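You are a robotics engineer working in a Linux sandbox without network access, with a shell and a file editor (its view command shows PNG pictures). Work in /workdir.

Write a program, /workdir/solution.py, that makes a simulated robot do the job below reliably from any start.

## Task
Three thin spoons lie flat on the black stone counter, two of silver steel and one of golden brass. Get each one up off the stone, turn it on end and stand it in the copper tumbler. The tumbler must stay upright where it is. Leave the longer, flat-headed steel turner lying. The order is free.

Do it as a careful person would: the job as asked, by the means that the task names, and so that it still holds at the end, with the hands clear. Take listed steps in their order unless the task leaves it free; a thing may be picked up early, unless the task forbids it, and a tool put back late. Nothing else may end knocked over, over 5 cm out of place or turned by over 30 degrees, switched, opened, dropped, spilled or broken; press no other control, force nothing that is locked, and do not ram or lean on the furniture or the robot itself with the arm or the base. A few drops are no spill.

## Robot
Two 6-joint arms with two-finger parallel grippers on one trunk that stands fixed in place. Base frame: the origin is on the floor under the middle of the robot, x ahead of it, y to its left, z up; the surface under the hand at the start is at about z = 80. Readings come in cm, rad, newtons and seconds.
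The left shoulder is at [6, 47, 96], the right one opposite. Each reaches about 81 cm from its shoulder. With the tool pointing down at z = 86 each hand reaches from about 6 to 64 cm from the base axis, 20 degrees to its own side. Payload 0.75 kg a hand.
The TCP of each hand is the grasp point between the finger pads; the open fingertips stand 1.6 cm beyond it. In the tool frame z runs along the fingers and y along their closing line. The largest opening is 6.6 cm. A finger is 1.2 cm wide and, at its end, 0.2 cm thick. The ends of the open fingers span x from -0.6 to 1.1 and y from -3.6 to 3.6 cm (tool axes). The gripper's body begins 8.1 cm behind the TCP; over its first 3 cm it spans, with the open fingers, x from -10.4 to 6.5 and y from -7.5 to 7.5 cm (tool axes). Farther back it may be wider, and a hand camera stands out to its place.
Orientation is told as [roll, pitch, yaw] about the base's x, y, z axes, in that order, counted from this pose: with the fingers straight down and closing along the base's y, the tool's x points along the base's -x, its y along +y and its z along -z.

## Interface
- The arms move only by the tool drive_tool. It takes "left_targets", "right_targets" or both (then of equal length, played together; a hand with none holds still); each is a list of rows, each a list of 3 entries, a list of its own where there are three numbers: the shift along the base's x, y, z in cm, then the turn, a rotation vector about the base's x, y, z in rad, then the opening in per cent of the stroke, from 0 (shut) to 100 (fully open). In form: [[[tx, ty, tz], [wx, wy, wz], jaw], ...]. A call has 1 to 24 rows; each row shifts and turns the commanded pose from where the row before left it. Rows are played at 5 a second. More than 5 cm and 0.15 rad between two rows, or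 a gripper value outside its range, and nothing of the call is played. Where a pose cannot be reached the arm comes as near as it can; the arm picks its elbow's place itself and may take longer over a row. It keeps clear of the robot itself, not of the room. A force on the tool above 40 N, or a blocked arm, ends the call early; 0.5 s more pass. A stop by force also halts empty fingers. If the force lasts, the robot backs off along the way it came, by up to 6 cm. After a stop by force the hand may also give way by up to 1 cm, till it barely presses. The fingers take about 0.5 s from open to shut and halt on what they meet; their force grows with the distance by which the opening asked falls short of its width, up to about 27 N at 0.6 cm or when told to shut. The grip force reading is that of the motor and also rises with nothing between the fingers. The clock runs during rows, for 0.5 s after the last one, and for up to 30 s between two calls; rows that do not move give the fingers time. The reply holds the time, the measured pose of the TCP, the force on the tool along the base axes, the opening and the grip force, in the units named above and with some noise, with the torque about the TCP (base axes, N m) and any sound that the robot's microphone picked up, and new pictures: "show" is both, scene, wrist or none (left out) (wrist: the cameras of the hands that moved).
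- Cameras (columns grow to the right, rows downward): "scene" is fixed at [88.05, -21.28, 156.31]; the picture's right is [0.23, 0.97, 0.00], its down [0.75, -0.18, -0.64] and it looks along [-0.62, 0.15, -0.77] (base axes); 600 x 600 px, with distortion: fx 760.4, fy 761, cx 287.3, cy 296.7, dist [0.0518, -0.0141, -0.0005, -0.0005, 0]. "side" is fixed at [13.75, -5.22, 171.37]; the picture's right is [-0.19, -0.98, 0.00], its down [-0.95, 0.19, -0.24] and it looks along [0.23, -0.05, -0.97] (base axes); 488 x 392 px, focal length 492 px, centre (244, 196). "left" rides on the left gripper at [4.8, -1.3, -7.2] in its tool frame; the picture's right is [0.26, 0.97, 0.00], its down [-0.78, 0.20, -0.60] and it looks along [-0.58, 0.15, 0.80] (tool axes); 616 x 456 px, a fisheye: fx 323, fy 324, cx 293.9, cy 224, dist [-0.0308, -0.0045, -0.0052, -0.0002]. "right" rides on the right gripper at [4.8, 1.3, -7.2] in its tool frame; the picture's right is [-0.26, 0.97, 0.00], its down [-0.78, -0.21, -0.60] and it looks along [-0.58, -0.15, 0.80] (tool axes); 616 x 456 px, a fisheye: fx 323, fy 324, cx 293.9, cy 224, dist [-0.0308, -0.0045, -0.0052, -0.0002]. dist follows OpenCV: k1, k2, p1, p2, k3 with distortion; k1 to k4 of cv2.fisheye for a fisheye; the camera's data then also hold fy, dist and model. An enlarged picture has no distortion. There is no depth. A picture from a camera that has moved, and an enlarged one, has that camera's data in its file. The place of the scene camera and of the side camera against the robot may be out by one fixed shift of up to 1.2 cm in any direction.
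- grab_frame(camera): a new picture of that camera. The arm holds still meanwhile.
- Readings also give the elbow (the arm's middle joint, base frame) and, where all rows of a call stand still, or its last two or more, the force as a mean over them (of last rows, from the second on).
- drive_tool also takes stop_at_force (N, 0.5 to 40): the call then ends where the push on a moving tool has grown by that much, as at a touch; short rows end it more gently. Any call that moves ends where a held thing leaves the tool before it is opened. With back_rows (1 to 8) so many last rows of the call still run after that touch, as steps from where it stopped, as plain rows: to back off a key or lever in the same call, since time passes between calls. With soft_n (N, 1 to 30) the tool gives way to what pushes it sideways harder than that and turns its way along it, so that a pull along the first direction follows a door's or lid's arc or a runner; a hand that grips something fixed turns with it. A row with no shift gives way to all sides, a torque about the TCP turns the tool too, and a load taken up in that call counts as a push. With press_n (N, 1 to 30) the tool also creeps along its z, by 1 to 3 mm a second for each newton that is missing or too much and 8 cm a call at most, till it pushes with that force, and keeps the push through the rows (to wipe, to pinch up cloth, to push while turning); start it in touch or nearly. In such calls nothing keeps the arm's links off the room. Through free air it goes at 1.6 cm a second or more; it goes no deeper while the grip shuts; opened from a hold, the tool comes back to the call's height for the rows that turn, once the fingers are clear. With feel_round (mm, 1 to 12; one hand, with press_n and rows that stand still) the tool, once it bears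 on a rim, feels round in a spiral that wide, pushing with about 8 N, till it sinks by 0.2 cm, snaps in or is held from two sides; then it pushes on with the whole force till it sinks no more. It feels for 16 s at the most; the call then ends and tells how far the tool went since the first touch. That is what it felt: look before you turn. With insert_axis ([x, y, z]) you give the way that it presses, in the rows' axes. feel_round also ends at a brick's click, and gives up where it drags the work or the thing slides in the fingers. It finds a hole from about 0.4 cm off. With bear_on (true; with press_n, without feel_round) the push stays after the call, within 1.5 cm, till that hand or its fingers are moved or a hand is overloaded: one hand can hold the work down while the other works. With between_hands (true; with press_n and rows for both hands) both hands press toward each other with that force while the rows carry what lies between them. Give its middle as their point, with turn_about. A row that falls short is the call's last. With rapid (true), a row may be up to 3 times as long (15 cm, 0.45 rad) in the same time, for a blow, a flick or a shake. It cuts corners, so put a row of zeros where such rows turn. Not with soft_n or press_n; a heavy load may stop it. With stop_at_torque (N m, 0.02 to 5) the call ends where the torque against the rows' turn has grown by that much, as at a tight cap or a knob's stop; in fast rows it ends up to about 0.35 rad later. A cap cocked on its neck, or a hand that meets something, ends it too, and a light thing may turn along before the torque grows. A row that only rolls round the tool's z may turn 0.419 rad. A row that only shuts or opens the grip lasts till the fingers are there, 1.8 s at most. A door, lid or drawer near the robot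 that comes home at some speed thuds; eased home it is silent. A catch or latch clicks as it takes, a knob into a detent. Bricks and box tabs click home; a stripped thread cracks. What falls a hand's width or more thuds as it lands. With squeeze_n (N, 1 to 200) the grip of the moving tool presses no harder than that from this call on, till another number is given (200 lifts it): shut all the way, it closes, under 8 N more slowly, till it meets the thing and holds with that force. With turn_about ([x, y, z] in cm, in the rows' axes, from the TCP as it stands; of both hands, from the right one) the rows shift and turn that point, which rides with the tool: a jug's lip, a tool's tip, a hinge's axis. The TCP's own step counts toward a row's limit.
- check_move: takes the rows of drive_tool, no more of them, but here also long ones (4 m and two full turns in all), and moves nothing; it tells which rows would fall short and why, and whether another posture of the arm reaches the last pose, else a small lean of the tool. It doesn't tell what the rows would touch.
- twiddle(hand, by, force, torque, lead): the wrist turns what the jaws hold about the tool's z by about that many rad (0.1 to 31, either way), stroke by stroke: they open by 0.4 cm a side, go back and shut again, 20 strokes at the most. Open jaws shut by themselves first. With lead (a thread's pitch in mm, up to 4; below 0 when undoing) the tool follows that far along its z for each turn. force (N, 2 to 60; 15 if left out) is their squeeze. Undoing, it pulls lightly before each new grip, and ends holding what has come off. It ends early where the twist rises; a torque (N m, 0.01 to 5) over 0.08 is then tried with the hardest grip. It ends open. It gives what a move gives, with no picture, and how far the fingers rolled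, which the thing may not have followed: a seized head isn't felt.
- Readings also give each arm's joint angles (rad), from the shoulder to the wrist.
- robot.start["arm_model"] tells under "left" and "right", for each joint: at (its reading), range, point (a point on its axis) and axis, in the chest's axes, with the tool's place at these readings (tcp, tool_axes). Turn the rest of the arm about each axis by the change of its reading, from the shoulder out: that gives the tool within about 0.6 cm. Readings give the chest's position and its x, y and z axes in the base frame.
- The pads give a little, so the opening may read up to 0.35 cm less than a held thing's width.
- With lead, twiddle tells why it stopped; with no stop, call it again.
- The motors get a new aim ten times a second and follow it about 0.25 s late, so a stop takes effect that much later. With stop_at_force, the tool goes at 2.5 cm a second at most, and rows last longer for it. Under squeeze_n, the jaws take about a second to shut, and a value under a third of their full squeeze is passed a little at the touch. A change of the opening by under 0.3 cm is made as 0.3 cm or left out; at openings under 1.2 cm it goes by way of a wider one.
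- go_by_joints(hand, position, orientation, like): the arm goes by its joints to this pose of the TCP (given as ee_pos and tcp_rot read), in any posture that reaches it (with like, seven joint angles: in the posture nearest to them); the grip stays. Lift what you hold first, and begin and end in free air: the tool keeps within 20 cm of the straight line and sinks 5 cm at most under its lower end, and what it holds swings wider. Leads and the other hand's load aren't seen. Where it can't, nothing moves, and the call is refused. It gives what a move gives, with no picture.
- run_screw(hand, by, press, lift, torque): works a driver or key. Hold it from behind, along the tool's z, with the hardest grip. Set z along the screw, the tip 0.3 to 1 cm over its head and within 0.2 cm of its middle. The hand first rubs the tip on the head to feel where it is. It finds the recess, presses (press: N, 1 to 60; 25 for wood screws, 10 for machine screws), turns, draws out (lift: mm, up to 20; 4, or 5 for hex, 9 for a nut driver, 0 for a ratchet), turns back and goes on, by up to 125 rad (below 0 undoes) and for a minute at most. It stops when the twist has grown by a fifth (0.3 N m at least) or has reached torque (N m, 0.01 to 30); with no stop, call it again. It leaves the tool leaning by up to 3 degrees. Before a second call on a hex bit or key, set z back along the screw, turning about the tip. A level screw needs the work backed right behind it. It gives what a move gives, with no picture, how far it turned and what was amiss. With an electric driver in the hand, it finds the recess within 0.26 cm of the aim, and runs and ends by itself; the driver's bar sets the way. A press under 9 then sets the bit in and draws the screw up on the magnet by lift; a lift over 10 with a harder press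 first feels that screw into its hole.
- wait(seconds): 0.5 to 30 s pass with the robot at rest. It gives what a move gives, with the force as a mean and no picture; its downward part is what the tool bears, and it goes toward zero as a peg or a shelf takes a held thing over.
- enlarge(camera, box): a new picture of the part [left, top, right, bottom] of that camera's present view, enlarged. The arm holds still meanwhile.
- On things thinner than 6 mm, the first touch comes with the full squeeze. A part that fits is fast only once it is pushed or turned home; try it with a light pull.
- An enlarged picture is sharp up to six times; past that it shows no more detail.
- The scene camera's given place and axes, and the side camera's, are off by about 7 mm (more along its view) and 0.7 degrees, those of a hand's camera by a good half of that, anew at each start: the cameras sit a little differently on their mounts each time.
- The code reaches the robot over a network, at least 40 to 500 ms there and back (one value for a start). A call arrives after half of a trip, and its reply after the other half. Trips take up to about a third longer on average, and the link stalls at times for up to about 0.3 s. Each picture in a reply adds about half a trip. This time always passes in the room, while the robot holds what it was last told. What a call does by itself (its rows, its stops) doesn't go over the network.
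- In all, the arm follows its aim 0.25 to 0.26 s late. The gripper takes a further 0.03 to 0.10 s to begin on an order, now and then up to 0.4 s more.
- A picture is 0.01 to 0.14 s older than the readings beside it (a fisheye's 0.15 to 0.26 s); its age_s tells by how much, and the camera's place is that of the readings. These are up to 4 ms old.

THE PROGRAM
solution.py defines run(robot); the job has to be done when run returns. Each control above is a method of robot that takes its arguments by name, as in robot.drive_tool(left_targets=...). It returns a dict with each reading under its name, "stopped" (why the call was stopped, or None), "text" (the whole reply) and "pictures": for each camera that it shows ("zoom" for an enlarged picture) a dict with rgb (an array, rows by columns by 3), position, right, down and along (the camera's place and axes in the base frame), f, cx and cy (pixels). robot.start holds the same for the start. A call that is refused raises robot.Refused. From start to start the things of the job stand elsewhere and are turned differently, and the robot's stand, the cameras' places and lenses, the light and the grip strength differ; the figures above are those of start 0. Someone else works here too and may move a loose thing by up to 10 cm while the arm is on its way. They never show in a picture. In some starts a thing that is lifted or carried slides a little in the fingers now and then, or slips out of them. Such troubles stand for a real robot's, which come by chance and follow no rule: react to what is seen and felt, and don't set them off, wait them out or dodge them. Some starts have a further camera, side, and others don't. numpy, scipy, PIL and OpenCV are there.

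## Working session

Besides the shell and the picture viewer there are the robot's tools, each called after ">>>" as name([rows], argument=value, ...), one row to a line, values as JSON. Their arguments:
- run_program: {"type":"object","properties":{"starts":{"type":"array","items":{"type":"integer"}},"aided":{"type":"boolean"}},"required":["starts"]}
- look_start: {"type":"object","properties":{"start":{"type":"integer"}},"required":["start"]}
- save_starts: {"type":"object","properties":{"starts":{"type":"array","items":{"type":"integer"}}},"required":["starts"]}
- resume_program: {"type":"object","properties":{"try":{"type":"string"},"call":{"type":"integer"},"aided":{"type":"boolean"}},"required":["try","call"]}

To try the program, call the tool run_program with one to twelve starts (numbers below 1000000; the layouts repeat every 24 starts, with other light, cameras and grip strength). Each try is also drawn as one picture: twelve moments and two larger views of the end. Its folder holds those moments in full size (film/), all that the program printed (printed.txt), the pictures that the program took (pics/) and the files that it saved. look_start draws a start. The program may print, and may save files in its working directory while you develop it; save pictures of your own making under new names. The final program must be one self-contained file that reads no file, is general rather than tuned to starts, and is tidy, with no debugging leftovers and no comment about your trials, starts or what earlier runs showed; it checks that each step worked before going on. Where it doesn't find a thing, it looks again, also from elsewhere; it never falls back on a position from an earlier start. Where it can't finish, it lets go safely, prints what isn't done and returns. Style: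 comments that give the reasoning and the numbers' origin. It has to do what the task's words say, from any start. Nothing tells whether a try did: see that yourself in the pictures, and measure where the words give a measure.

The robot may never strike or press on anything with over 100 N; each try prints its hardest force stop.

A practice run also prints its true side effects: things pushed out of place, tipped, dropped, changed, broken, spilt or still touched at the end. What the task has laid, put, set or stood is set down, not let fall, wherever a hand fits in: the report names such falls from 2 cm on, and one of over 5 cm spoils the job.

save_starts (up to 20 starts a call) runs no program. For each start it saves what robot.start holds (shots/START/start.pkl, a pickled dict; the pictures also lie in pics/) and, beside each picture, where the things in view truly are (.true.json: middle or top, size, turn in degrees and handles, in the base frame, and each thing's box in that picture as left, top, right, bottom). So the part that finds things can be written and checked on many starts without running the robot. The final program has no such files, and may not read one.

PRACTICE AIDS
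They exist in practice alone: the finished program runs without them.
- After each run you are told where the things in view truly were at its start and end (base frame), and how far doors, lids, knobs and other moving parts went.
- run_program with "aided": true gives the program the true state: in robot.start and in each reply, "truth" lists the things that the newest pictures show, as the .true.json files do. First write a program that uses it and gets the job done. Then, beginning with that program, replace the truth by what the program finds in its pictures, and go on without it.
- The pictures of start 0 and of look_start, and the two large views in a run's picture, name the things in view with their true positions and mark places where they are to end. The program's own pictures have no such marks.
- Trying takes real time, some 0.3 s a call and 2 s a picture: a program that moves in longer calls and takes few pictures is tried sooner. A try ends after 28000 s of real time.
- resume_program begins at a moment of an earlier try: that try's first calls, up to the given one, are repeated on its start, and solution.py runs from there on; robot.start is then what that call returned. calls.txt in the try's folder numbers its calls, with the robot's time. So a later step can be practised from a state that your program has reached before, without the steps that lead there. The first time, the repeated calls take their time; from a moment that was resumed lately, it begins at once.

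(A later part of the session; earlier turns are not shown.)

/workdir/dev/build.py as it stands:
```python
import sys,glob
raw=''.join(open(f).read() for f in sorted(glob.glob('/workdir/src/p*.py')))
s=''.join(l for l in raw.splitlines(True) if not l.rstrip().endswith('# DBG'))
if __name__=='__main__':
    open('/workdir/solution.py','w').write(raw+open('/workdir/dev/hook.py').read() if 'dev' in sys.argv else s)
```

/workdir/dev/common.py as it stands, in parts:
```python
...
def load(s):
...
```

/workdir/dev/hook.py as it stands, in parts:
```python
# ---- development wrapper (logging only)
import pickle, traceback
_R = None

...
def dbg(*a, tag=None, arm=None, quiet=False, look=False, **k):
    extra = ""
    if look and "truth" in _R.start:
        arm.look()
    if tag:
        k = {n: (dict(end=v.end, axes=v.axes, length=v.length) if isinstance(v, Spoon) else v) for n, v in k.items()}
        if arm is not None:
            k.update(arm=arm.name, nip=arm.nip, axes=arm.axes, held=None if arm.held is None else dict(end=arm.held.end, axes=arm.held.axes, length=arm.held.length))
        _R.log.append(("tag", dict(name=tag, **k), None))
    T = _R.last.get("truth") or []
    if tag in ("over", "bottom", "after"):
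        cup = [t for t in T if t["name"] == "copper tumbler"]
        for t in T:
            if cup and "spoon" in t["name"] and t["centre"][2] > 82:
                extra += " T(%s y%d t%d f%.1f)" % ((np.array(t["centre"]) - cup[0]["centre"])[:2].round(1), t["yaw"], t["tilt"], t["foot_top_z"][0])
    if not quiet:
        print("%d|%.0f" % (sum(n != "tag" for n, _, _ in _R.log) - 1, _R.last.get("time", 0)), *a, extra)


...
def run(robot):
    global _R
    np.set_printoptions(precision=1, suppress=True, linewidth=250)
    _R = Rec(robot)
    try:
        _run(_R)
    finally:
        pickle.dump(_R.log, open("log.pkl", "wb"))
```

>>> run_program(starts=[0,2], aided=true)

```text
start 0: the program ran to its end; ended at 264 s after 140 calls; force stops 0; side effects: none; picture: runs/007_start0/film.png
truly, at the start (base frame, cm): steel spoon middle [36.3, 3.5, 80.2], turned 88.0 degrees; tumbler top [48.9, -13.6, 80.4], turned -74.0 degrees; brass spoon middle [38.5, -31.6, 80.2], turned 40.0 degrees; steel spoon middle [55.4, 7.5, 80.2], turned 175.0 degrees; copper tumbler middle [48.9, -13.7, 84.9], turned -74.0 degrees; steel turner middle [65.0, -28.9, 80.1], turned -90.0 degrees; sink side top drawer middle [46.6, 5.5, 61.4], slid to 0.0 (shut 0.0, open 36.8)
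truly, at the end (base frame, cm): steel spoon middle [50.8, -12.8, 87.8], turned -155.0 degrees; brass spoon middle [51.4, -13.3, 88.8], turned -173.0 degrees; steel spoon middle [50.1, -13.2, 87.7], turned -172.0 degrees
truly, parts that move: sink side top drawer slides from 0 (shut) to 368 (open) mm: 0 at the start, 0 to 0 on the way, 0 at the end; stove side top drawer slides from 0 (shut) to 368 (open) mm: 0 at the start, 0 to 0 on the way, 0 at the end; sink side middle drawer slides from 0 (shut) to 368 (open) mm: 0 at the start, 0 to 0 on the way, 0 at the end
p.float64(1.0), np.float64(0.64)] w 0.78 
24|0  refit [ 3.1  0.4 -0.8] [-0.984, -0.01, 0.18] [np.float64(1.0), np.float64(0.97), np.float64(0.64)] w 0.78 
28|0  over 0.48 [ 0.1 -0.  -0. ] tip [-0.1  0.1  1.9] w 0.78  T([0.1 0.6] y-111 t89 f92.0)
34|0  bottom [ 1.   0.1 -8.8]  T([2.4 0.5] y-166 t82 f81.3)
42|0 survey [ 49.3 -14.4  89.3] [([35.0, 4.0], 89, 15.55), ([54.0, 8.0], 175, 15.55)] 
42|0 PLAN right 2.6 0 20 0 
48|0 rim [ 49.2 -14.3  89.3] high [ 48.9 -13.3  89.4] low [ 49.  -13.6  89.3] plumb [-2.3 -0.7 -0. ] 
51|0 sight [(np.float64(1.0), np.float64(1.0), [1.4, 0.2, -0.0], 15.55), (np.float64(0.44), np.float64(0.94), [1.8, 3.5, -1.2], 15.55)] 
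54|0  near [-0.  -0.   1.9] 
56|0  down [ 0.6 -0.3 -0.1] z 80.54 
58|112  shut w 0.77 z 80.5 
59|0  refit [ 3.   0.4 -1.4] [-0.928, -0.018, 0.372] [np.float64(1.0), np.float64(0.97), np.float64(0.64)] w 0.77 
62|0  refit [ 3.   0.3 -1.3] [-0.946, -0.011, 0.324] [np.float64(1.0), np.float64(1.0), np.float64(0.59)] w 0.77 
66|0  over 0.43 [ 0. -0.  0.] tip [-0.5  0.   3.6] w 0.77  T([-0.4  0.2] y-61 t90 f93.8) T([2.5 0.4] y-172 t80 f80.4)
72|0  bottom [-0.2  0.1 -8.8]  T([1.7 0.4] y-171 t78 f81.2) T([2.5 0.4] y-172 t80 f80.4)
80|0 survey [ 49.2 -14.3  89.3] [([54.0, 8.0], 175, 15.55)] 
80|0 PLAN left 10.05 3.14 15 (array([46.,  8.]), 60) 
83|0 sight [(np.float64(1.0), np.float64(1.0), [0.9, -1.0, 0.1], 15.55), (np.float64(0.02), np.float64(0.31), [7.0, -1.5, -0.7], 15.55)] 
86|0  near [-0.3  0.3  2.3] 
88|0  down [-0.3  0.3 -0.4] z 80.31 
90|169  shut w 0.53 z 80.29 
102|0 survey [ 49.2 -14.3  89.3] [([45.0, 8.0], 61, 15.55)] 
102|0 PLAN right 2.6 0 20 0 
108|0 rim [ 49.3 -14.4  89.2] high [ 48.9 -13.3  89.3] low [ 49.  -13.6  89.2] plumb [-2.6 -1.1 -0. ] 
111|0 sight [(np.float64(1.0), np.float64(1.0), [1.4, -0.0, -0.1], 15.55), (np.float64(0.41), np.float64(0.94), [3.5, 3.0, -1.4], 15.55)] 
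114|0  near [ 0.1 -0.   2.4] 
116|0  down [ 0.2 -0.  -0.1] z 80.5 
118|226  shut w 0.79 z 80.45 
119|0  refit [ 2.5  0.4 -1.2] [-0.925, -0.019, 0.379] [np.float64(1.0), np.float64(1.0), np.float64(0.64)] w 0.79 
122|0  refit [ 2.6  0.3 -1.1] [-0.942, -0.01, 0.336] [np.float64(1.0), np.float64(1.0), np.float64(0.64)] w 0.79 
126|0  over 0.43 [-0. -0. -0.] tip [-0.9 -0.1  3.2] w 0.79  T([1.8 0.8] y-158 t79 f80.3) T([2.5 0.4] y-173 t80 f80.4) T([-0.8  0.3] y-86 t90 f93.3)
132|0  bottom [-1.1  0.2 -8.7]  T([1.8 0.8] y-158 t79 f80.3) T([2.5 0.4] y-173 t80 f80.4) T([1.3 0.5] y-172 t75 f81.3)
140|0 survey [ 49.3 -14.4  89.2] []

start 2: the program ran to its end; ended at 394 s after 182 calls; force stops 0; side effects: none; picture: runs/007_start2/film.png
truly, at the start (base frame, cm): steel spoon middle [35.2, 20.4, 80.2], turned 88.0 degrees; tumbler top [50.3, -1.7, 80.4], turned 92.0 degrees; brass spoon middle [37.7, -4.9, 80.2], turned 118.0 degrees; steel spoon middle [57.3, 18.5, 80.2], turned -50.0 degrees; copper tumbler middle [50.3, -1.6, 84.9], turned 92.0 degrees; steel turner middle [65.0, -2.1, 80.1], turned -90.0 degrees
truly, at the end (base frame, cm): steel spoon middle [51.6, -2.4, 87.5], turned 160.0 degrees; tumbler top [50.3, -1.7, 80.4], turned 92.0 degrees; brass spoon middle [51.8, 0.1, 88.7], turned -109.0 degrees; steel spoon middle [52.1, -2.4, 87.5], turned 157.0 degrees
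w 0.83 
58|0  refit [ 2.6  0.2 -1.8] [-0.941, 0.004, 0.338] [np.float64(1.0), np.float64(1.0), np.float64(0.64)] w 0.81 
62|0  over 0.48 [-0.2 -0.  -0. ] tip [-0.  -0.1  1.9] w 0.81  T([-0.1  0.4] y-58 t93 f92.1)
68|0  bottom [ 0.7 -0.1 -9.2]  T([1.6 0.5] y-136 t86 f80.9)
76|0 survey [48.  -0.4 90.5] [([57.0, 19.0], -51, 15.55), ([35.0, 20.0], 88, 17.55)] 
76|0 PLAN left 2.6 0 20 0 
87|0 rim [48.6 -1.8 90.5] high [49.9 -3.1 90.8] low [49.5 -2.7 90.5] plumb [3.  2.9 0. ] 
91|0 sight [(np.float64(1.0), np.float64(1.0), [0.0, -1.2, -0.2], 15.55), (np.float64(0.19), np.float64(0.38), [-18.3, 20.8, 2.6], 17.55)] 
Trying again: the spoon is no longer under the hand
100|0 survey [48.6 -1.8 90.5] [([57.0, 19.0], -51, 15.55), ([37.0, 27.0], 93, 15.55)] 
100|0 PLAN left 2.6 0 20 -10 
109|0 rim [49.  -1.7 90.5] high [49.3 -2.9 90.7] low [49.2 -2.5 90.5] plumb [ 2.9  0.9 -0. ] 
112|0 sight [(np.float64(1.0), np.float64(1.0), [0.2, 0.1, 0.5], 15.55), (np.float64(0.51), np.float64(0.94), [2.4, -2.3, -0.5], 15.55)] 
115|0  near [0.1 0.1 1.8] 
117|0  down [ 0.6  0.2 -0.5] z 80.44 
119|250  shut w 0.81 z 80.44 
120|0  refit [ 3.  -0.1 -1.7] [-0.943, 0.023, 0.332] [np.float64(1.0), np.float64(1.0), np.float64(0.64)] w 0.81 
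123|0  refit [ 3.  -0.1 -1.6] [-0.957, 0.014, 0.29] [np.float64(1.0), np.float64(1.0), np.float64(0.64)] w 0.81 
127|0  over 0.45 [-0.1  0.1 -0. ] tip [-0.4  0.3  2.1] w 0.81  T([1.5 1.7] y-108 t85 f80.1) T([-0.7 -0.1] y27 t93 f92.4)
133|0  bottom [-0.1  0.  -8.7]  T([1.5 1.7] y-108 t85 f80.1) T([ 1.  -0.4] y157 t82 f81.3)
141|0 survey [48.9 -1.6 90.5] [([37.0, 27.0], 93, 15.55)] 
141|0 PLAN left 2.6 0 20 -10 
148|0 rim [48.9 -1.9 90.5] high [49.3 -2.8 90.7] low [49.2 -2.5 90.5] plumb [2.4 1.1 0. ] 
152|0 sight [(np.float64(1.0), np.float64(1.0), [0.2, -2.3, -0.0], 15.55), (np.float64(0.24), np.float64(0.41), [-20.9, 18.8, 2.3], 15.55)] 
155|0  near [-0.  -0.2  2.8] 
157|0  down [-0.1 -0.4  0.1] z 80.86 
159|342  shut w 0.83 z 80.09 
160|0  refit [ 2.1 -0.1 -1.5] [-0.934, 0.01, 0.356] [np.float64(1.0), np.float64(1.0), np.float64(0.64)] w 0.83 
163|0  refit [ 2.1 -0.1 -1.5] [-0.934, 0.011, 0.357] [np.float64(1.0), np.float64(1.0), np.float64(0.59)] w 0.83 
168|0  over 0.45 [0.1 0.  0. ] tip [-1.1  0.3  0.8] w 0.83  T([-1.2 -0.3] y63 t91 f90.9) T([1.5 1.7] y-109 t85 f80.1) T([ 1.8 -0.9] y156 t74 f80.2)
174|0  bottom [-1.1  0.1 -8.6]  T([ 0.4 -0.4] y162 t77 f81.1) T([1.5 1.7] y-109 t85 f80.1) T([ 1.8 -0.9] y156 t74 f80.2)
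182|0 survey [49.  -1.9 90.5] []
```

View /workdir/runs/007_start0/film.png

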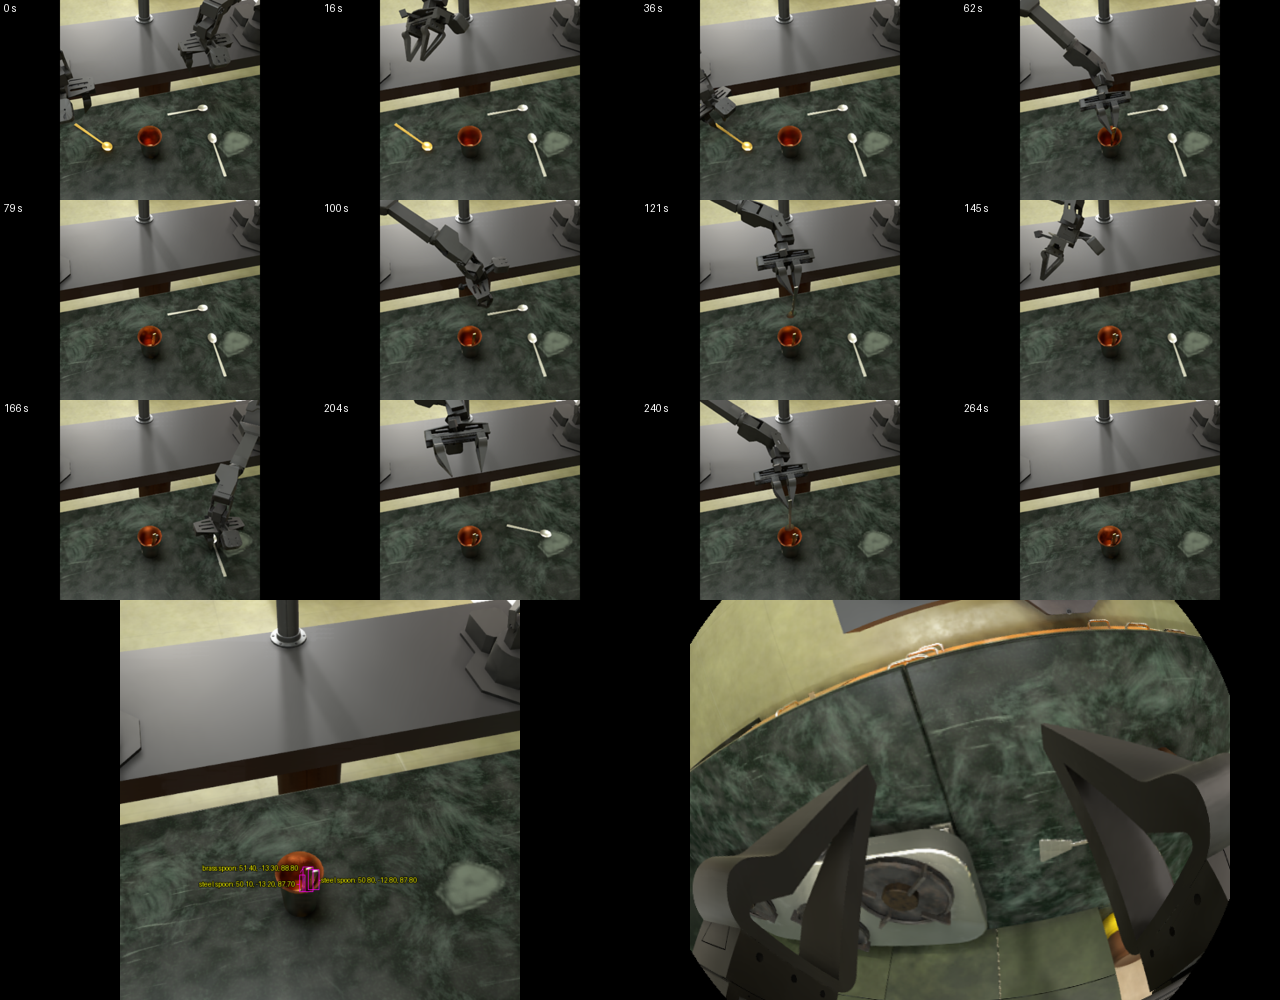

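```bash
cd /workdir && cat runs/007_start0/printed.txt | head -20; echo; head -40 runs/007_start2/printed.txt; ls runs/007_start0; head -50 runs/007_start0/calls.txt | cut -c1-200
```

```text
5|0 survey [ 48.7 -13.7  89.8] [([35.0, 4.0], 89, 15.55), ([54.0, 8.0], 175, 15.55), ([38.0, -32.0], 41, 17.55)] 
5|0 PLAN right 2.6 0 10 0 
11|0 rim [ 49.2 -14.4  89.3] high [ 48.9 -13.3  89.3] low [ 49.  -13.6  89.3] plumb [-2.6 -0.6  0. ] 
14|0 sight [(np.float64(1.0), np.float64(1.0), [1.2, 0.3, -0.4], 17.55), (np.float64(0.43), np.float64(0.94), [4.4, 2.7, -1.5], 15.55)] 
17|0  near [ 0.1 -0.1  2.3] 
19|0  down [ 0.5 -0.3 -0.1] z 80.24 
21|43  shut w 0.78 z 80.19 
22|0  refit [ 3.   0.3 -0.8] [-0.98, -0.013, 0.198] [np.float64(1.0), np.float64(1.0), np.float64(0.64)] w 0.78 
24|0  refit [ 3.1  0.4 -0.8] [-0.984, -0.01, 0.18] [np.float64(1.0), np.float64(0.97), np.float64(0.64)] w 0.78 
28|0  over 0.48 [ 0.1 -0.  -0. ] tip [-0.1  0.1  1.9] w 0.78  T([0.1 0.6] y-111 t89 f92.0)
34|0  bottom [ 1.   0.1 -8.8]  T([2.4 0.5] y-166 t82 f81.3)
42|0 survey [ 49.3 -14.4  89.3] [([35.0, 4.0], 89, 15.55), ([54.0, 8.0], 175, 15.55)] 
42|0 PLAN right 2.6 0 20 0 
48|0 rim [ 49.2 -14.3  89.3] high [ 48.9 -13.3  89.4] low [ 49.  -13.6  89.3] plumb [-2.3 -0.7 -0. ] 
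51|0 sight [(np.float64(1.0), np.float64(1.0), [1.4, 0.2, -0.0], 15.55), (np.float64(0.44), np.float64(0.94), [1.8, 3.5, -1.2], 15.55)] 
54|0  near [-0.  -0.   1.9] 
56|0  down [ 0.6 -0.3 -0.1] z 80.54 
58|112  shut w 0.77 z 80.5 
59|0  refit [ 3.   0.4 -1.4] [-0.928, -0.018, 0.372] [np.float64(1.0), np.float64(0.97), np.float64(0.64)] w 0.77 
62|0  refit [ 3.   0.3 -1.3] [-0.946, -0.011, 0.324] [np.float64(1.0), np.float64(1.0), np.float64(0.59)] w 0.77 

5|0 survey [49.5 -2.5 89.8] [([37.0, -5.0], 118, 17.55), ([57.0, 19.0], -51, 15.55), ([35.0, 20.0], 88, 17.55)] 
5|0 PLAN right 2.6 0 40 (array([38., -8.]), 100) 
8|0 sight [(np.float64(1.0), np.float64(1.0), [1.3, -0.7, -0.8], 17.55), (np.float64(0.46), np.float64(0.97), [-0.4, 3.3, -1.7], 15.55)] 
11|0  near [-0.  -0.6  2.1] 
13|0  near [0.2 0.  1.5] 
15|0  down [ 0.4 -0.1 -0.5] z 79.93 
17|35  shut w 0.83 z 79.88 
18|0  refit [ 1.7  0.2 -2.3] [-0.732, -0.011, 0.681] [np.float64(1.0), np.float64(0.84), np.float64(0.5)] w 0.83 
21|0  refit [ 1.8  0.2 -2.3] [-0.739, -0.011, 0.673] [np.float64(1.0), np.float64(0.78), np.float64(0.5)] w 0.83 
31|0 survey [49.5 -2.5 89.8] [([37.0, -7.0], 103, 17.55), ([57.0, 19.0], -51, 15.55), ([35.0, 20.0], 88, 17.55)] 
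31|0 PLAN right 2.6 0 20 0 
42|0 rim [48.2 -0.3 90.5] high [49.8  0.9 90.7] low [49.3  0.4 90.4] plumb [-2.8  3.7  0.1] 
45|0 sight [(np.float64(1.0), np.float64(1.0), [1.2, 0.2, -0.2], 17.55), (np.float64(0.41), np.float64(0.94), [0.6, 5.2, -1.7], 15.55)] 
48|0  near [-0.1 -0.4  1.7] 
50|0  near [ 0.2 -0.3  1.5] 
52|0  down [ 0.6 -0.5 -0.8] z 80.19 
54|108  shut w 0.83 z 80.19 
55|0  refit [ 2.7  0.1 -1.9] [-0.929, 0.022, 0.369] [np.float64(1.0), np.float64(0.66), np.float64(0.5)] w 0.83 
58|0  refit [ 2.6  0.2 -1.8] [-0.941, 0.004, 0.338] [np.float64(1.0), np.float64(1.0), np.float64(0.64)] w 0.81 
62|0  over 0.48 [-0.2 -0.  -0. ] tip [-0.  -0.1  1.9] w 0.81  T([-0.1  0.4] y-58 t93 f92.1)
68|0  bottom [ 0.7 -0.1 -9.2]  T([1.6 0.5] y-136 t86 f80.9)
76|0 survey [48.  -0.4 90.5] [([57.0, 19.0], -51, 15.55), ([35.0, 20.0], 88, 17.55)] 
76|0 PLAN left 2.6 0 20 0 
87|0 rim [48.6 -1.8 90.5] high [49.9 -3.1 90.8] low [49.5 -2.7 90.5] plumb [3.  2.9 0. ] 
91|0 sight [(np.float64(1.0), np.float64(1.0), [0.0, -1.2, -0.2], 15.55), (np.float64(0.19), np.float64(0.38), [-18.3, 20.8, 2.6], 17.55)] 
Trying again: the spoon is no longer under the hand
100|0 survey [48.6 -1.8 90.5] [([57.0, 19.0], -51, 15.55), ([37.0, 27.0], 93, 15.55)] 
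100|0 PLAN left 2.6 0 20 -10 
109|0 rim [49.  -1.7 90.5] high [49.3 -2.9 90.7] low [49.2 -2.5 90.5] plumb [ 2.9  0.9 -0. ] 
112|0 sight [(np.float64(1.0), np.float64(1.0), [0.2, 0.1, 0.5], 15.55), (np.float64(0.51), np.float64(0.94), [2.4, -2.3, -0.5], 15.55)] 
115|0  near [0.1 0.1 1.8] 
117|0  down [ 0.6  0.2 -0.5] z 80.44 
119|250  shut w 0.81 z 80.44 
120|0  refit [ 3.  -0.1 -1.7] [-0.943, 0.023, 0.332] [np.float64(1.0), np.float64(1.0), np.float64(0.64)] w 0.81 
123|0  refit [ 3.  -0.1 -1.6] [-0.957, 0.014, 0.29] [np.float64(1.0), np.float64(1.0), np.float64(0.64)] w 0.81 
127|0  over 0.45 [-0.1  0.1 -0. ] tip [-0.4  0.3  2.1] w 0.81  T([1.5 1.7] y-108 t85 f80.1) T([-0.7 -0.1] y27 t93 f92.4)
133|0  bottom [-0.1  0.  -8.7]  T([1.5 1.7] y-108 t85 f80.1) T([ 1.  -0.4] y157 t82 f81.3)
141|0 survey [48.9 -1.6 90.5] [([37.0, 27.0], 93, 15.55)] 
141|0 PLAN left 2.6 0 20 -10 
148|0 rim [48.9 -1.9 90.5] high [49.3 -2.8 90.7] low [49.2 -2.5 90.5] plumb [2.4 1.1 0. ] 
calls.txt
film
film.png
log.pkl
pics
printed.txt
solution.py
1 5.6 s drive_tool
2 6.5 s drive_tool
3 9.1 s drive_tool
4 9.3 s grab_frame
5 10.2 s grab_frame
6 16.5 s drive_tool
7 20.8 s drive_tool
8 22.3 s drive_tool
9 22.5 s grab_frame
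10 24.7 s drive_tool
11 24.9 s grab_frame
12 30.4 s drive_tool
13 31.3 s drive_tool
14 31.5 s grab_frame
15 33.9 s drive_tool
16 35.4 s drive_tool
17 35.5 s grab_frame
18 38.3 s drive_tool
19 38.5 s grab_frame
20 40.5 s drive_tool
21 43.0 s drive_tool
22 43.1 s grab_frame
23 44.9 s drive_tool
24 45.1 s grab_frame
25 50.8 s drive_tool
26 52.1 s drive_tool
27 54.0 s drive_tool
28 54.3 s grab_frame
29 55.9 s drive_tool
30 57.9 s drive_tool
31 60.2 s drive_tool
32 61.9 s drive_tool
33 63.2 s drive_tool
34 63.4 s grab_frame
35 65.0 s drive_tool
36 67.1 s drive_tool
37 68.7 s drive_tool
38 68.8 s grab_frame
39 74.5 s drive_tool
40 78.4 s drive_tool
41 78.6 s grab_frame
42 79.6 s grab_frame
43 85.8 s drive_tool
44 90.1 s drive_tool
45 91.6 s drive_tool
46 91.8 s grab_frame
47 94.0 s drive_tool
48 94.2 s grab_frame
49 99.8 s drive_tool
50 100.7 s drive_tool
```

```bash
cd /workdir && python3 - <<'EOF'
p='dev/hook.py'; s=open(p).read()
s=s.replace('''        print("%d|%.0f" % (sum(n != "tag" for n, _, _ in _R.log) - 1, _R.last.get("time", 0)), *a, extra)
''','''        line = " ".join(map(str, ["%d|" % (sum(n != "tag" for n, _, _ in _R.log) - 1), *a, extra]))
        _LINES.append(re.sub(r"np.float64\\(([^)]*)\\)", r"\\1", line))
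''')
s=s.replace("import pickle, traceback\n","import pickle, traceback, re, builtins\n_LINES = []\n\n\ndef print(*a):\n    dbg('PRINT', *a); builtins.print(*a)\n\n\n")
s=s.replace('''        pickle.dump(_R.log, open("log.pkl", "wb"))''','''        pickle.dump(_R.log, open("log.pkl", "wb")); open("dbg.txt", "w").write("\\n".join(_LINES) + "\\n")''')
open(p,'w').write(s)
EOF
cat > dev/lg.py <<'EOF'
import pickle,numpy as np,cv2,sys,glob
sys.path.insert(0,'/workdir/dev')
from mont import mont
def L(r):
    log=pickle.load(open(glob.glob(f'/workdir/runs/{r}/log.pkl')[0],'rb'))
    return log
def pic(o,c=None):
    P=o['pictures']; p=dict(P[c] if c else next(iter(P.values())))
    if np.asarray(p['rgb']).ndim<3: p['rgb']=cv2.imdecode(p['rgb'],cv2.IMREAD_COLOR)
    return p
def calls(log): return [e for e in log if e[0]!='tag']
def tags(log):
    "(call number, tag dict, last reply with a picture)"
    out=[]; n=-1; last=None
    for name,k,o in log:
        if name=='tag': out.append((n,k,last))
        else:
            n+=1
            if o.get('pictures'): last=o
    return out
EOF
cat dev/mont.py; python3 dev/build.py dev
```

```text
import sys,cv2,numpy as np
def mont(files,out,cols=3,w=616,h=456,labels=None):
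    ims=[]
    for i,f in enumerate(files):
        im=cv2.imread(f) if isinstance(f,str) else f
        s=min(w/im.shape[1],h/im.shape[0]); im=cv2.resize(im,None,fx=s,fy=s,interpolation=cv2.INTER_AREA if s<1 else cv2.INTER_CUBIC)
        c=np.zeros((h,w,3),np.uint8); c[:im.shape[0],:im.shape[1]]=im[:h,:w]
        lab=labels[i] if labels else (f.split('/')[-1] if isinstance(f,str) else str(i))
        cv2.putText(c,lab,(4,16),0,0.5,(0,255,255),1); ims.append(c)
    while len(ims)%cols: ims.append(np.zeros_like(ims[0]))
    cv2.imwrite(out,np.vstack([np.hstack(ims[i:i+cols]) for i in range(0,len(ims),cols)]))
if __name__=='__main__':
    mont(sys.argv[2:],'/workdir/dev/m.png',int(sys.argv[1]))
```

>>> run_program(starts=[1,3,5,8,9,12,13,14,16,17,21,22], aided=true)

```text
start 1: the program ran to its end; ended at 719 s after 357 calls; force stops 0; side effects: none; picture: runs/008_start1/film.png
truly, at the start (base frame, cm): steel spoon middle [41.0, 25.1, 80.2], turned 174.0 degrees; tumbler top [33.4, 2.2, 80.4], turned 33.0 degrees; brass spoon middle [36.3, -34.9, 80.2], turned -139.0 degrees; steel spoon middle [51.8, 2.7, 80.2], turned 168.0 degrees; copper tumbler middle [33.5, 2.2, 84.9], turned 33.0 degrees; steel turner middle [58.8, -15.0, 80.1], turned -90.0 degrees; sink side top drawer middle [51.6, 5.5, 61.4], slid to 0.0 (shut 0.0, open 36.8)
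truly, at the end (base frame, cm): steel spoon middle [34.5, 2.8, 87.7], turned -158.0 degrees; tumbler top [33.4, 2.2, 80.4], turned 33.0 degrees; brass spoon middle [35.2, 3.3, 88.8], turned -158.0 degrees; steel spoon middle [35.5, 3.3, 87.8], turned -148.0 degrees
truly, parts that move: sink side top drawer slides from 0 (shut) to 368 (open) mm: 0 at the start, 0 to 0 on the way, 0 at the end; sink side middle drawer slides from 0 (shut) to 368 (open) mm: 0 at the start, 0 to 0 on the way, 0 at the end; stove side top drawer slides from 0 (shut) to 368 (open) mm: 0 at the start, 0 to 0 on the way, 0 at the end
Trying again: the fingers shut on nothing
Trying again: the fingers shut on nothing
Trying again: the fingers shut on nothing
Trying again: the fingers shut on nothing
Trying again: the fingertips came down beside the mark
Trying again: the tumbler is not under the spoon
Trying again: the fingers shut on nothing
Trying again: the fingers shut on nothing

start 3: the program ran to its end; ended at 313 s after 171 calls; force stops 0; side effects: none; picture: runs/008_start3/film.png
truly, at the start (base frame, cm): steel spoon middle [39.4, 25.1, 80.2], turned -95.0 degrees; tumbler top [46.4, 5.1, 80.4], turned 11.0 degrees; brass spoon middle [47.5, -12.5, 80.2], turned 175.0 degrees; steel spoon middle [56.7, 22.3, 80.2], turned -169.0 degrees; copper tumbler middle [46.5, 5.1, 84.9], turned 11.0 degrees; steel turner middle [65.0, 2.1, 80.1], turned -90.0 degrees
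truly, at the end (base frame, cm): steel spoon middle [48.5, 4.3, 87.8], turned 145.0 degrees; tumbler top [46.4, 5.1, 80.4], turned 11.0 degrees; brass spoon middle [48.3, 5.6, 88.2], turned -175.0 degrees; steel spoon middle [48.1, 4.6, 87.8], turned 158.0 degrees

start 5: the program ran to its end; ended at 307 s after 149 calls; force stops 0; side effects: none; picture: runs/008_start5/film.png
truly, at the start (base frame, cm): steel spoon middle [37.1, 25.5, 80.2], turned -26.0 degrees; tumbler top [40.6, -1.5, 80.4], turned 53.0 degrees; brass spoon middle [32.1, -21.4, 80.2], turned -76.0 degrees; steel spoon middle [54.8, 18.9, 80.2], turned 75.0 degrees; copper tumbler middle [40.7, -1.4, 84.9], turned 53.0 degrees; steel turner middle [65.0, -5.5, 80.1], turned -90.0 degrees
truly, at the end (base frame, cm): steel spoon middle [41.7, -1.4, 87.4], turned -174.0 degrees; tumbler top [40.6, -1.5, 80.4], turned 53.0 degrees; brass spoon middle [42.6, -1.9, 88.3], turned 180.0 degrees; steel spoon middle [41.5, -0.2, 87.4], turned -97.0 degrees
truly, parts that move: sink side top drawer slides from 0 (shut) to 368 (open) mm: 0 at the start, 0 to 0 on the way, 0 at the end
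Trying again: the fingers shut on nothing

start 8: the program ran to its end; ended at 383 s after 174 calls; force stops 0; side effects: none; picture: runs/008_start8/film.png
truly, at the start (base frame, cm): steel spoon middle [30.3, 32.7, 80.2], turned 91.0 degrees; tumbler top [38.6, 12.9, 80.4], turned 23.0 degrees; brass spoon middle [38.2, -4.4, 80.2], turned -115.0 degrees; steel spoon middle [50.4, 33.9, 80.2], turned 103.0 degrees; copper tumbler middle [38.7, 12.9, 84.9], turned 23.0 degrees; steel turner middle [65.0, 0.9, 80.1], turned -90.0 degrees; sink side top drawer middle [46.6, 10.5, 61.4], slid to 0.0 (shut 0.0, open 36.8)
truly, at the end (base frame, cm): steel spoon middle [40.4, 12.5, 87.8], turned 174.0 degrees; tumbler top [38.6, 12.9, 80.4], turned 23.0 degrees; brass spoon middle [41.1, 12.5, 88.8], turned 170.0 degrees; steel spoon middle [39.8, 12.5, 87.7], turned 177.0 degrees; big burner knob middle [49.5, -75.0, 86.2], turned to 0.0 degrees (shut 0.0, open 180.0); copper tumbler middle [38.7, 12.9, 84.9], turned 23.0 degrees
truly, parts that move: sink side top drawer slides from 0 (shut) to 368 (open) mm: 0 at the start, 0 to 0 on the way, 0 at the end; sink side middle drawer slides from 0 (shut) to 368 (open) mm: 0 at the start, 0 to 0 on the way, 0 at the end; big burner knob turns from 0 (shut) to 180 (open) degrees: 0 at the start, 0 to 0 on the way, 0 at the end
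Trying again: the fingers shut on nothing

start 9: the program ran to its end; ended at 418 s after 207 calls; force stops 0; side effects: none; picture: runs/008_start9/film.png
truly, at the start (base frame, cm): steel spoon middle [35.1, 14.8, 80.2], turned 137.0 degrees; tumbler top [32.3, -17.9, 80.4], turned 103.0 degrees; brass spoon middle [53.3, -30.6, 80.2], turned 49.0 degrees; steel spoon middle [50.8, 18.2, 80.2], turned -105.0 degrees; copper tumbler middle [32.3, -17.8, 84.9], turned 103.0 degrees
truly, at the end (base frame, cm): steel spoon middle [33.5, -17.5, 87.7], turned -173.0 degrees; tumbler top [32.3, -17.9, 80.4], turned 103.0 degrees; brass spoon middle [34.7, -17.1, 88.8], turned -151.0 degrees; steel spoon middle [33.6, -19.7, 87.8], turned 138.0 degrees; copper tumbler middle [32.3, -17.8, 84.9], turned 103.0 degrees
truly, parts that move: stove side top drawer slides from 0 (shut) to 368 (open) mm: 0 at the start, 0 to 0 on the way, 0 at the end; sink side top drawer slides from 0 (shut) to 368 (open) mm: 0 at the start, 0 to 0 on the way, 0 at the end; sink side middle drawer slides from 0 (shut) to 368 (open) mm: 0 at the start, 0 to 0 on the way, 0 at the end
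Trying again: the spoon is no longer under the hand
Trying again: the spoon slipped out of the fingers
Trying again: the spoon slipped out of the fingers

start 12: the program ran to its end; ended at 268 s after 147 calls; force stops 0; side effects: none; picture: runs/008_start12/film.png
truly, at the start (base frame, cm): steel spoon middle [54.6, 14.1, 80.2], turned -95.0 degrees; tumbler top [35.9, 4.0, 80.4], turned -117.0 degrees; brass spoon middle [49.8, -27.7, 80.2], turned 108.0 degrees; steel spoon middle [65.0, 19.6, 80.2], turned 118.0 degrees; copper tumbler middle [35.9, 3.9, 84.9], turned -117.0 degrees; steel turner middle [70.0, -12.1, 80.1], turned -90.0 degrees; sink side top drawer middle [51.6, 0.5, 61.4], slid to 0.0 (shut 0.0, open 36.8)
truly, at the end (base frame, cm): steel spoon middle [36.6, 2.1, 87.6], turned 76.0 degrees; tumbler top [35.9, 4.1, 80.4], turned -117.0 degrees; brass spoon middle [38.1, 4.4, 88.5], turned 174.0 degrees; steel spoon middle [37.5, 3.6, 87.5], turned 172.0 degrees
truly, parts that move: sink side top drawer slides from 0 (shut) to 368 (open) mm: 0 at the start, 0 to 0 on the way, 0 at the end

start 13: the program ran to its end; ended at 272 s after 146 calls; force stops 0; side effects: none; picture: runs/008_start13/film.png
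truly, at the start (base frame, cm): steel spoon middle [36.6, 20.9, 80.2], turned 130.0 degrees; tumbler top [35.2, -2.0, 80.4], turned -29.0 degrees; brass spoon middle [54.0, -20.0, 80.2], turned 114.0 degrees; steel spoon middle [56.0, 23.7, 80.2], turned 11.0 degrees; copper tumbler middle [35.3, -2.0, 84.9], turned -29.0 degrees; steel turner middle [70.0, -3.2, 80.1], turned -90.0 degrees
truly, at the end (base frame, cm): steel spoon middle [37.4, -1.9, 87.7], turned -162.0 degrees; tumbler top [35.2, -2.0, 80.4], turned -29.0 degrees; brass spoon middle [37.2, -2.1, 88.7], turned 176.0 degrees; steel spoon middle [35.9, -2.4, 87.6], turned 176.0 degrees
truly, parts that move: sink side top drawer slides from 0 (shut) to 368 (open) mm: 0 at the start, 0 to 0 on the way, 0 at the end; sink side middle drawer slides from 0 (shut) to 368 (open) mm: 0 at the start, 0 to 0 on the way, 0 at the end

start 14: the program ran to its end; ended at 342 s after 182 calls; force stops 0; side effects: none; picture: runs/008_start14/film.png
truly, at the start (base frame, cm): steel spoon middle [40.9, 16.2, 80.2], turned -29.0 degrees; tumbler top [29.0, 3.6, 80.4], turned -121.0 degrees; brass spoon middle [30.9, -32.3, 80.2], turned -147.0 degrees; steel spoon middle [60.0, 11.5, 80.2], turned 128.0 degrees; copper tumbler middle [28.9, 3.5, 84.9], turned -121.0 degrees
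truly, at the end (base frame, cm): steel spoon middle [31.3, 3.4, 87.8], turned 159.0 degrees; tumbler top [29.0, 3.6, 80.4], turned -121.0 degrees; brass spoon middle [31.1, 2.5, 90.8], turned 178.0 degrees; steel spoon middle [30.5, 2.8, 87.4], turned 128.0 degrees
truly, parts that move: sink side top drawer slides from 0 (shut) to 368 (open) mm: 0 at the start, 0 to 0 on the way, 0 at the end; sink side middle drawer slides from 0 (shut) to 368 (open) mm: 0 at the start, 0 to 0 on the way, 0 at the end
Trying again: the spoon is no longer under the hand

start 16: the program ran to its end; ended at 541 s after 291 calls; force stops 0; side effects: none; picture: runs/008_start16/film.png
truly, at the start (base frame, cm): steel spoon middle [53.0, 28.6, 80.2], turned 158.0 degrees; tumbler top [56.9, 2.4, 80.4], turned -59.0 degrees; brass spoon middle [47.3, -24.6, 80.2], turned -34.0 degrees; steel spoon middle [57.2, 17.5, 80.2], turned -176.0 degrees; copper tumbler middle [57.0, 2.3, 84.9], turned -59.0 degrees; steel turner middle [70.0, -10.2, 80.1], turned -90.0 degrees
truly, at the end (base frame, cm): steel spoon middle [58.2, 0.7, 87.7], turned 86.0 degrees; tumbler top [57.0, 2.4, 80.4], turned -59.0 degrees; brass spoon middle [59.3, 1.9, 88.6], turned 156.0 degrees; steel spoon middle [58.6, 2.7, 87.5], turned 172.0 degrees
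Trying again: the spoon is no longer under the hand
Trying again: the spoon slipped out of the fingers
Trying again: the fingers shut on nothing
Trying again: the spoon is no longer under the hand
Trying again: the fingers shut on nothing

start 17: the program ran to its end; ended at 460 s after 223 calls; force stops 1, the hardest at 40 N; side effects: none; picture: runs/008_start17/film.png
truly, at the start (base frame, cm): steel spoon middle [31.3, 30.8, 80.2], turned 163.0 degrees; tumbler top [38.6, -5.6, 80.4], turned -29.0 degrees; brass spoon middle [42.8, -21.8, 80.2], turned 3.0 degrees; steel spoon middle [49.1, 9.2, 80.2], turned 20.0 degrees; copper tumbler middle [38.7, -5.7, 84.9], turned -29.0 degrees; steel turner middle [61.5, -10.0, 80.1], turned -90.0 degrees
truly, at the end (base frame, cm): steel spoon middle [39.8, -5.9, 87.7], turned 167.0 degrees; tumbler top [38.6, -5.6, 80.4], turned -29.0 degrees; brass spoon middle [40.9, -5.7, 88.6], turned 171.0 degrees; steel spoon middle [40.8, -6.5, 87.8], turned 153.0 degrees; big burner knob middle [49.5, -75.0, 86.2], turned to 0.0 degrees (shut 0.0, open 180.0)
truly, parts that move: big burner knob turns from 0 (shut) to 180 (open) degrees: 0 at the start, 0 to 0 on the way, 0 at the end
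Trying again: no spoon where one was seen
Trying again: the spoon slipped out of the fingers

start 21: the program ran to its end; ended at 316 s after 186 calls; force stops 3, the hardest at 40 N; side effects: none; picture: runs/008_start21/film.png
truly, at the start (base frame, cm): steel spoon middle [39.8, 32.3, 80.2], turned -43.0 degrees; tumbler top [29.1, -7.6, 80.4], turned 124.0 degrees; brass spoon middle [44.9, -27.9, 80.2], turned 113.0 degrees; steel spoon middle [61.7, 16.0, 80.2], turned -143.0 degrees; copper tumbler middle [29.0, -7.5, 84.9], turned 124.0 degrees
truly, at the end (base frame, cm): steel spoon middle [30.6, -6.7, 87.6], turned -159.0 degrees; tumbler top [29.1, -7.6, 80.4], turned 124.0 degrees; brass spoon middle [31.2, -8.9, 88.7], turned 136.0 degrees; steel spoon middle [31.1, -7.2, 87.7], turned -172.0 degrees; big burner knob middle [49.5, -60.0, 86.2], turned to 0.0 degrees (shut 0.0, open 180.0); back burner knob middle [49.5, -71.5, 86.2], turned to 0.0 degrees (shut 0.0, open 180.0)
truly, parts that move: big burner knob turns from 0 (shut) to 180 (open) degrees: 0 at the start, 0 to 0 on the way, 0 at the end; stove side top drawer slides from 0 (shut) to 368 (open) mm: 0 at the start, 0 to 0 on the way, 0 at the end; sink side top drawer slides from 0 (shut) to 368 (open) mm: 0 at the start, 0 to 0 on the way, 0 at the end; sink side middle drawer slides from 0 (shut) to 368 (open) mm: 0 at the start, 0 to 0 on the way, 0 at the end; back burner knob turns from 0 (shut) to 180 (open) degrees: 0 at the start, 0 to 0 on the way, 0 at the end
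Trying again: the fingertips came down beside the mark

start 22: the program ran to its end; ended at 370 s after 186 calls; force stops 1, the hardest at 41 N; side effects: none; picture: runs/008_start22/film.png
truly, at the start (base frame, cm): steel spoon middle [42.5, 34.7, 80.2], turned 13.0 degrees; tumbler top [39.4, 2.4, 80.4], turned -39.0 degrees; brass spoon middle [40.5, -31.2, 80.2], turned 39.0 degrees; steel spoon middle [62.5, 26.2, 80.2], turned 69.0 degrees; copper tumbler middle [39.5, 2.3, 84.9], turned -39.0 degrees; steel turner middle [74.3, -10.0, 80.1], turned -90.0 degrees
truly, at the end (base frame, cm): steel spoon middle [41.1, 2.9, 87.6], turned -157.0 degrees; tumbler top [39.4, 2.4, 80.4], turned -39.0 degrees; brass spoon middle [41.8, 2.4, 88.7], turned -172.0 degrees; steel spoon middle [40.1, 4.3, 87.5], turned -63.0 degrees; big burner knob middle [49.5, -75.0, 86.2], turned to 0.0 degrees (shut 0.0, open 180.0)
truly, parts that move: big burner knob turns from 0 (shut) to 180 (open) degrees: 0 at the start, 0 to 0 on the way, 0 at the end
Trying again: the spoon is no longer under the hand
Trying again: the spoon is no longer under the hand
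```

```bash
cd /workdir && grep -v -E "survey|rim|sight" runs/008_start1/dbg.txt | cut -c1-170
```

```text
4| PLAN left 10.05 3.14 15 (array([50.,  4.]), 80) 
10|  near [0.1 0.  2.4] 
12|  down [-0.2  0.2  0.1] z 80.2 
14|  shut w 0.55 z 80.15 
26| PLAN right 2.6 0 30 10 
39|  near [ 0.1 -0.2  2. ] 
41|  down [ 0.5 -0.4 -0.3] z 80.25 
43|  shut w 0.78 z 80.22 
44|  refit [ 2.6  0.1 -2. ] [-0.844, 0.004, 0.536] [1.0, 0.69, 0.45] w 0.78 
47|  refit [ 2.6  0.1 -1.9] [-0.867, -0.004, 0.498] [1.0, 0.69, 0.5] w 0.77 
52|  over 0.45 [ 0. -0. -0.] tip [-0.2 -0.2  0.5] w 0.77  T([0.  0.6] y-95 t89 f90.5)
58|  bottom [ 0.8  0.3 -8.7]  T([1.9 0.8] y-153 t83 f81.3)
67| PLAN left 2.6 0 20 10 
79|  near [ 0.1 -0.2  2.1] 
81|  down [-0.4  0.1  0.8] z 81.22 
83|  shut w 0.0 z 80.48 
83| PRINT Trying again: the fingers shut on nothing 
91| PLAN left 2.6 0 10 10 
103|  near [ 0.1 -0.3  2.1] 
105|  down [-0.4  0.   0.7] z 81.05 
107|  shut w 0.0 z 80.42 
107| PRINT Trying again: the fingers shut on nothing 
115| PLAN right 2.6 0 10 10 
129|  near [-0.1  0.1  2.7] 
131|  down [-0.2  0.2  0.3] z 80.81 
133|  shut w 0.81 z 80.13 
134|  refit [ 2.3 -0.  -0.8] [-0.989, -0.014, 0.147] [1.0, 1.0, 0.41] w 0.81 
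137|  refit [ 2.3  0.  -0.8] [-0.989, -0.013, 0.147] [1.0, 0.97, 0.55] w 0.81 
142|  over 0.47 [ 0.  0. -0.] tip [-0.7 -0.   2.1] w 0.81  T([-0.9  0.2] y-64 t91 f92.4) T([2. 1.] y-146 t80 f80.3)
148|  bottom [-0.3  0.3 -8.6]  T([1.2 0.7] y-159 t80 f81.6) T([2. 1.] y-146 t80 f80.3)
156| PLAN left 2.6 0 30 10 
168|  near [ 0.  -0.1  2. ] 
170|  down [-0.1  0.3  0.3] z 81.08 
172|  shut w 0.0 z 80.53 
172| PRINT Trying again: the fingers shut on nothing 
180| PLAN left 2.6 0 20 10 
192|  near [-0.  -0.3  2.1] 
194|  down [-0.4 -0.   0.8] z 81.23 
196|  shut w 0.0 z 80.48 
196| PRINT Trying again: the fingers shut on nothing 
204| PLAN left 2.6 0 10 10 
216|  near [-0.  -0.2  2.2] 
218|  down [-0.5  0.1  0.9] z 81.28 
218| PRINT Trying again: the fingertips came down beside the mark 
226| PLAN left 2.6 0 20 10 
240|  near [-0.1  0.1  3.2] 
242|  near [-0.1  0.1  2.7] 
244|  down [-0.1  0.2 -0.2] z 80.23 
246|  shut w 0.78 z 80.22 
247|  refit [ 2.2  0.6 -1. ] [-0.937, -0.002, 0.35] [1.0, 0.38, 0.0] w 0.78 
250|  refit [ 2.2  0.6 -1. ] [-0.936, -0.003, 0.351] [1.0, 0.38, 0.0] w 0.78 
254|  over 0.02 [ 0.  -0.1  0. ] tip [-1.1 -0.3  2.3] w 0.78  T([-0.9  0.1] y-109 t88 f92.1) T([1.7 0.9] y-158 t78 f80.4) T([2. 1.] y-146 t80 f80.3)
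254| PRINT Trying again: the tumbler is not under the spoon 
267| PLAN left 2.6 0 10 10 
279|  near [ 0.  -0.2  2.2] 
281|  down [-0.4  0.1  0.9] z 81.18 
283|  shut w 0.0 z 80.39 
283| PRINT Trying again: the fingers shut on nothing 
291| PLAN left 2.6 0 20 10 
304|  near [-0.  -0.3  2.1] 
306|  down [-0.4  0.1  0.7] z 81.16 
308|  shut w 0.0 z 80.44 
308| PRINT Trying again: the fingers shut on nothing 
316| PLAN left 2.6 0 10 10 
329|  near [-0.2 -0.2  3. ] 
331|  near [-0.2  0.   2.8] 
333|  down [-0.3  0.1  0.2] z 80.5 
335|  shut w 0.78 z 80.14 
336|  refit [ 2.3  0.6 -0.6] [-0.985, -0.009, 0.174] [1.0, 0.38, 0.0] w 0.78 
339|  refit [ 2.2  0.7 -0.6] [-0.985, -0.008, 0.17] [1.0, 0.38, 0.0] w 0.78 
343|  over 0.17 [-0.1 -0.  -0. ] tip [-1.1 -0.2  2.8] w 0.78  T([-0.8  0.3] y-95 t89 f92.8) T([1.7 0.9] y-158 t78 f80.4) T([2. 1.] y-146 t80 f80.3)
349|  bottom [-1.3 -0.1 -9. ]  T([1.  0.5] y-158 t75 f81.0) T([1.7 1. ] y-158 t78 f80.4) T([2. 1.] y-147 t79 f80.3)
```

```bash
cd /workdir && for s in 5 8 16; do echo == $s; grep -B5 -E "PRINT" runs/008_start$s/dbg.txt | grep -v -E "survey|rim|sight"| cut -c1-150; done; grep -h STOP runs/008*/dbg.txt
```

```text
== 5
20|  near [-0.1  0.3  2.8] 
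22|  down [-0.1  0.6  0.4] z 80.68 
24|  shut w 0.0 z 80.42 
24| PRINT Trying again: the fingers shut on nothing 
== 8
123|  near [ 0.2 -0.1  2. ] 
125|  down [-0.  -0.5  0.8] z 80.81 
127|  shut w 0.0 z 80.36 
127| PRINT Trying again: the fingers shut on nothing 
== 16
4| PLAN left 10.05 3.14 15 (array([50., 16.]), -120) 
10| PRINT Trying again: the spoon is no longer under the hand 
--
54|  near [-0.1  0.1  2.3] 
56|  down [-0.2  0.4  0.1] z 80.71 
58|  shut w 0.77 z 80.57 
59|  refit [ 2.3  0.2 -0.3] [-0.994, -0.004, 0.106] [1.0, 0.53, 0.41] w 0.77 
60| STOP stopped in row 4 (left hand): the held thing left the tool; the commanded pose is now the  
60| PRINT Trying again: the spoon slipped out of the fingers 
--
78|  near [0.  0.1 1.9] 
80|  down [-0.2  0.5  0.6] z 81.23 
82|  shut w 0.0 z 80.67 
82| PRINT Trying again: the fingers shut on nothing 
89| PLAN left 2.6 3.14 15 (array([50., 32.]), -140) 
94| PRINT Trying again: the spoon is no longer under the hand 
--
136|  near [-0.1  0.   1.8] 
138|  down [-0.3  0.5  0.5] z 81.29 
140|  shut w 0.0 z 80.77 
140| PRINT Trying again: the fingers shut on nothing 
60| STOP stopped in row 4 (left hand): the held thing left the tool; the commanded pose is now the  
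84| STOP stopped in row 1 (right hand): the force on the tool passed its limit at 40 N (the reading 
143| STOP stopped in row 5 (left hand): the held thing left the tool; the commanded pose is now the  
20| STOP stopped in row 3 (right hand): the force on the tool passed its limit at 40 N (the reading 
23| STOP stopped in row 3 (right hand): the force on the tool passed its limit at 40 N (the reading 
26| STOP stopped in row 4 (right hand): the force on the tool passed its limit at 40 N (the reading 
165| STOP stopped in row 1 (left hand): the force on the tool passed its limit at 41 N (the readings 
68| STOP stopped in row 5 (left hand): the held thing left the tool; the commanded pose is now the  
165| STOP stopped in row 9 (right hand): the held thing left the tool; the commanded pose is now the 
```

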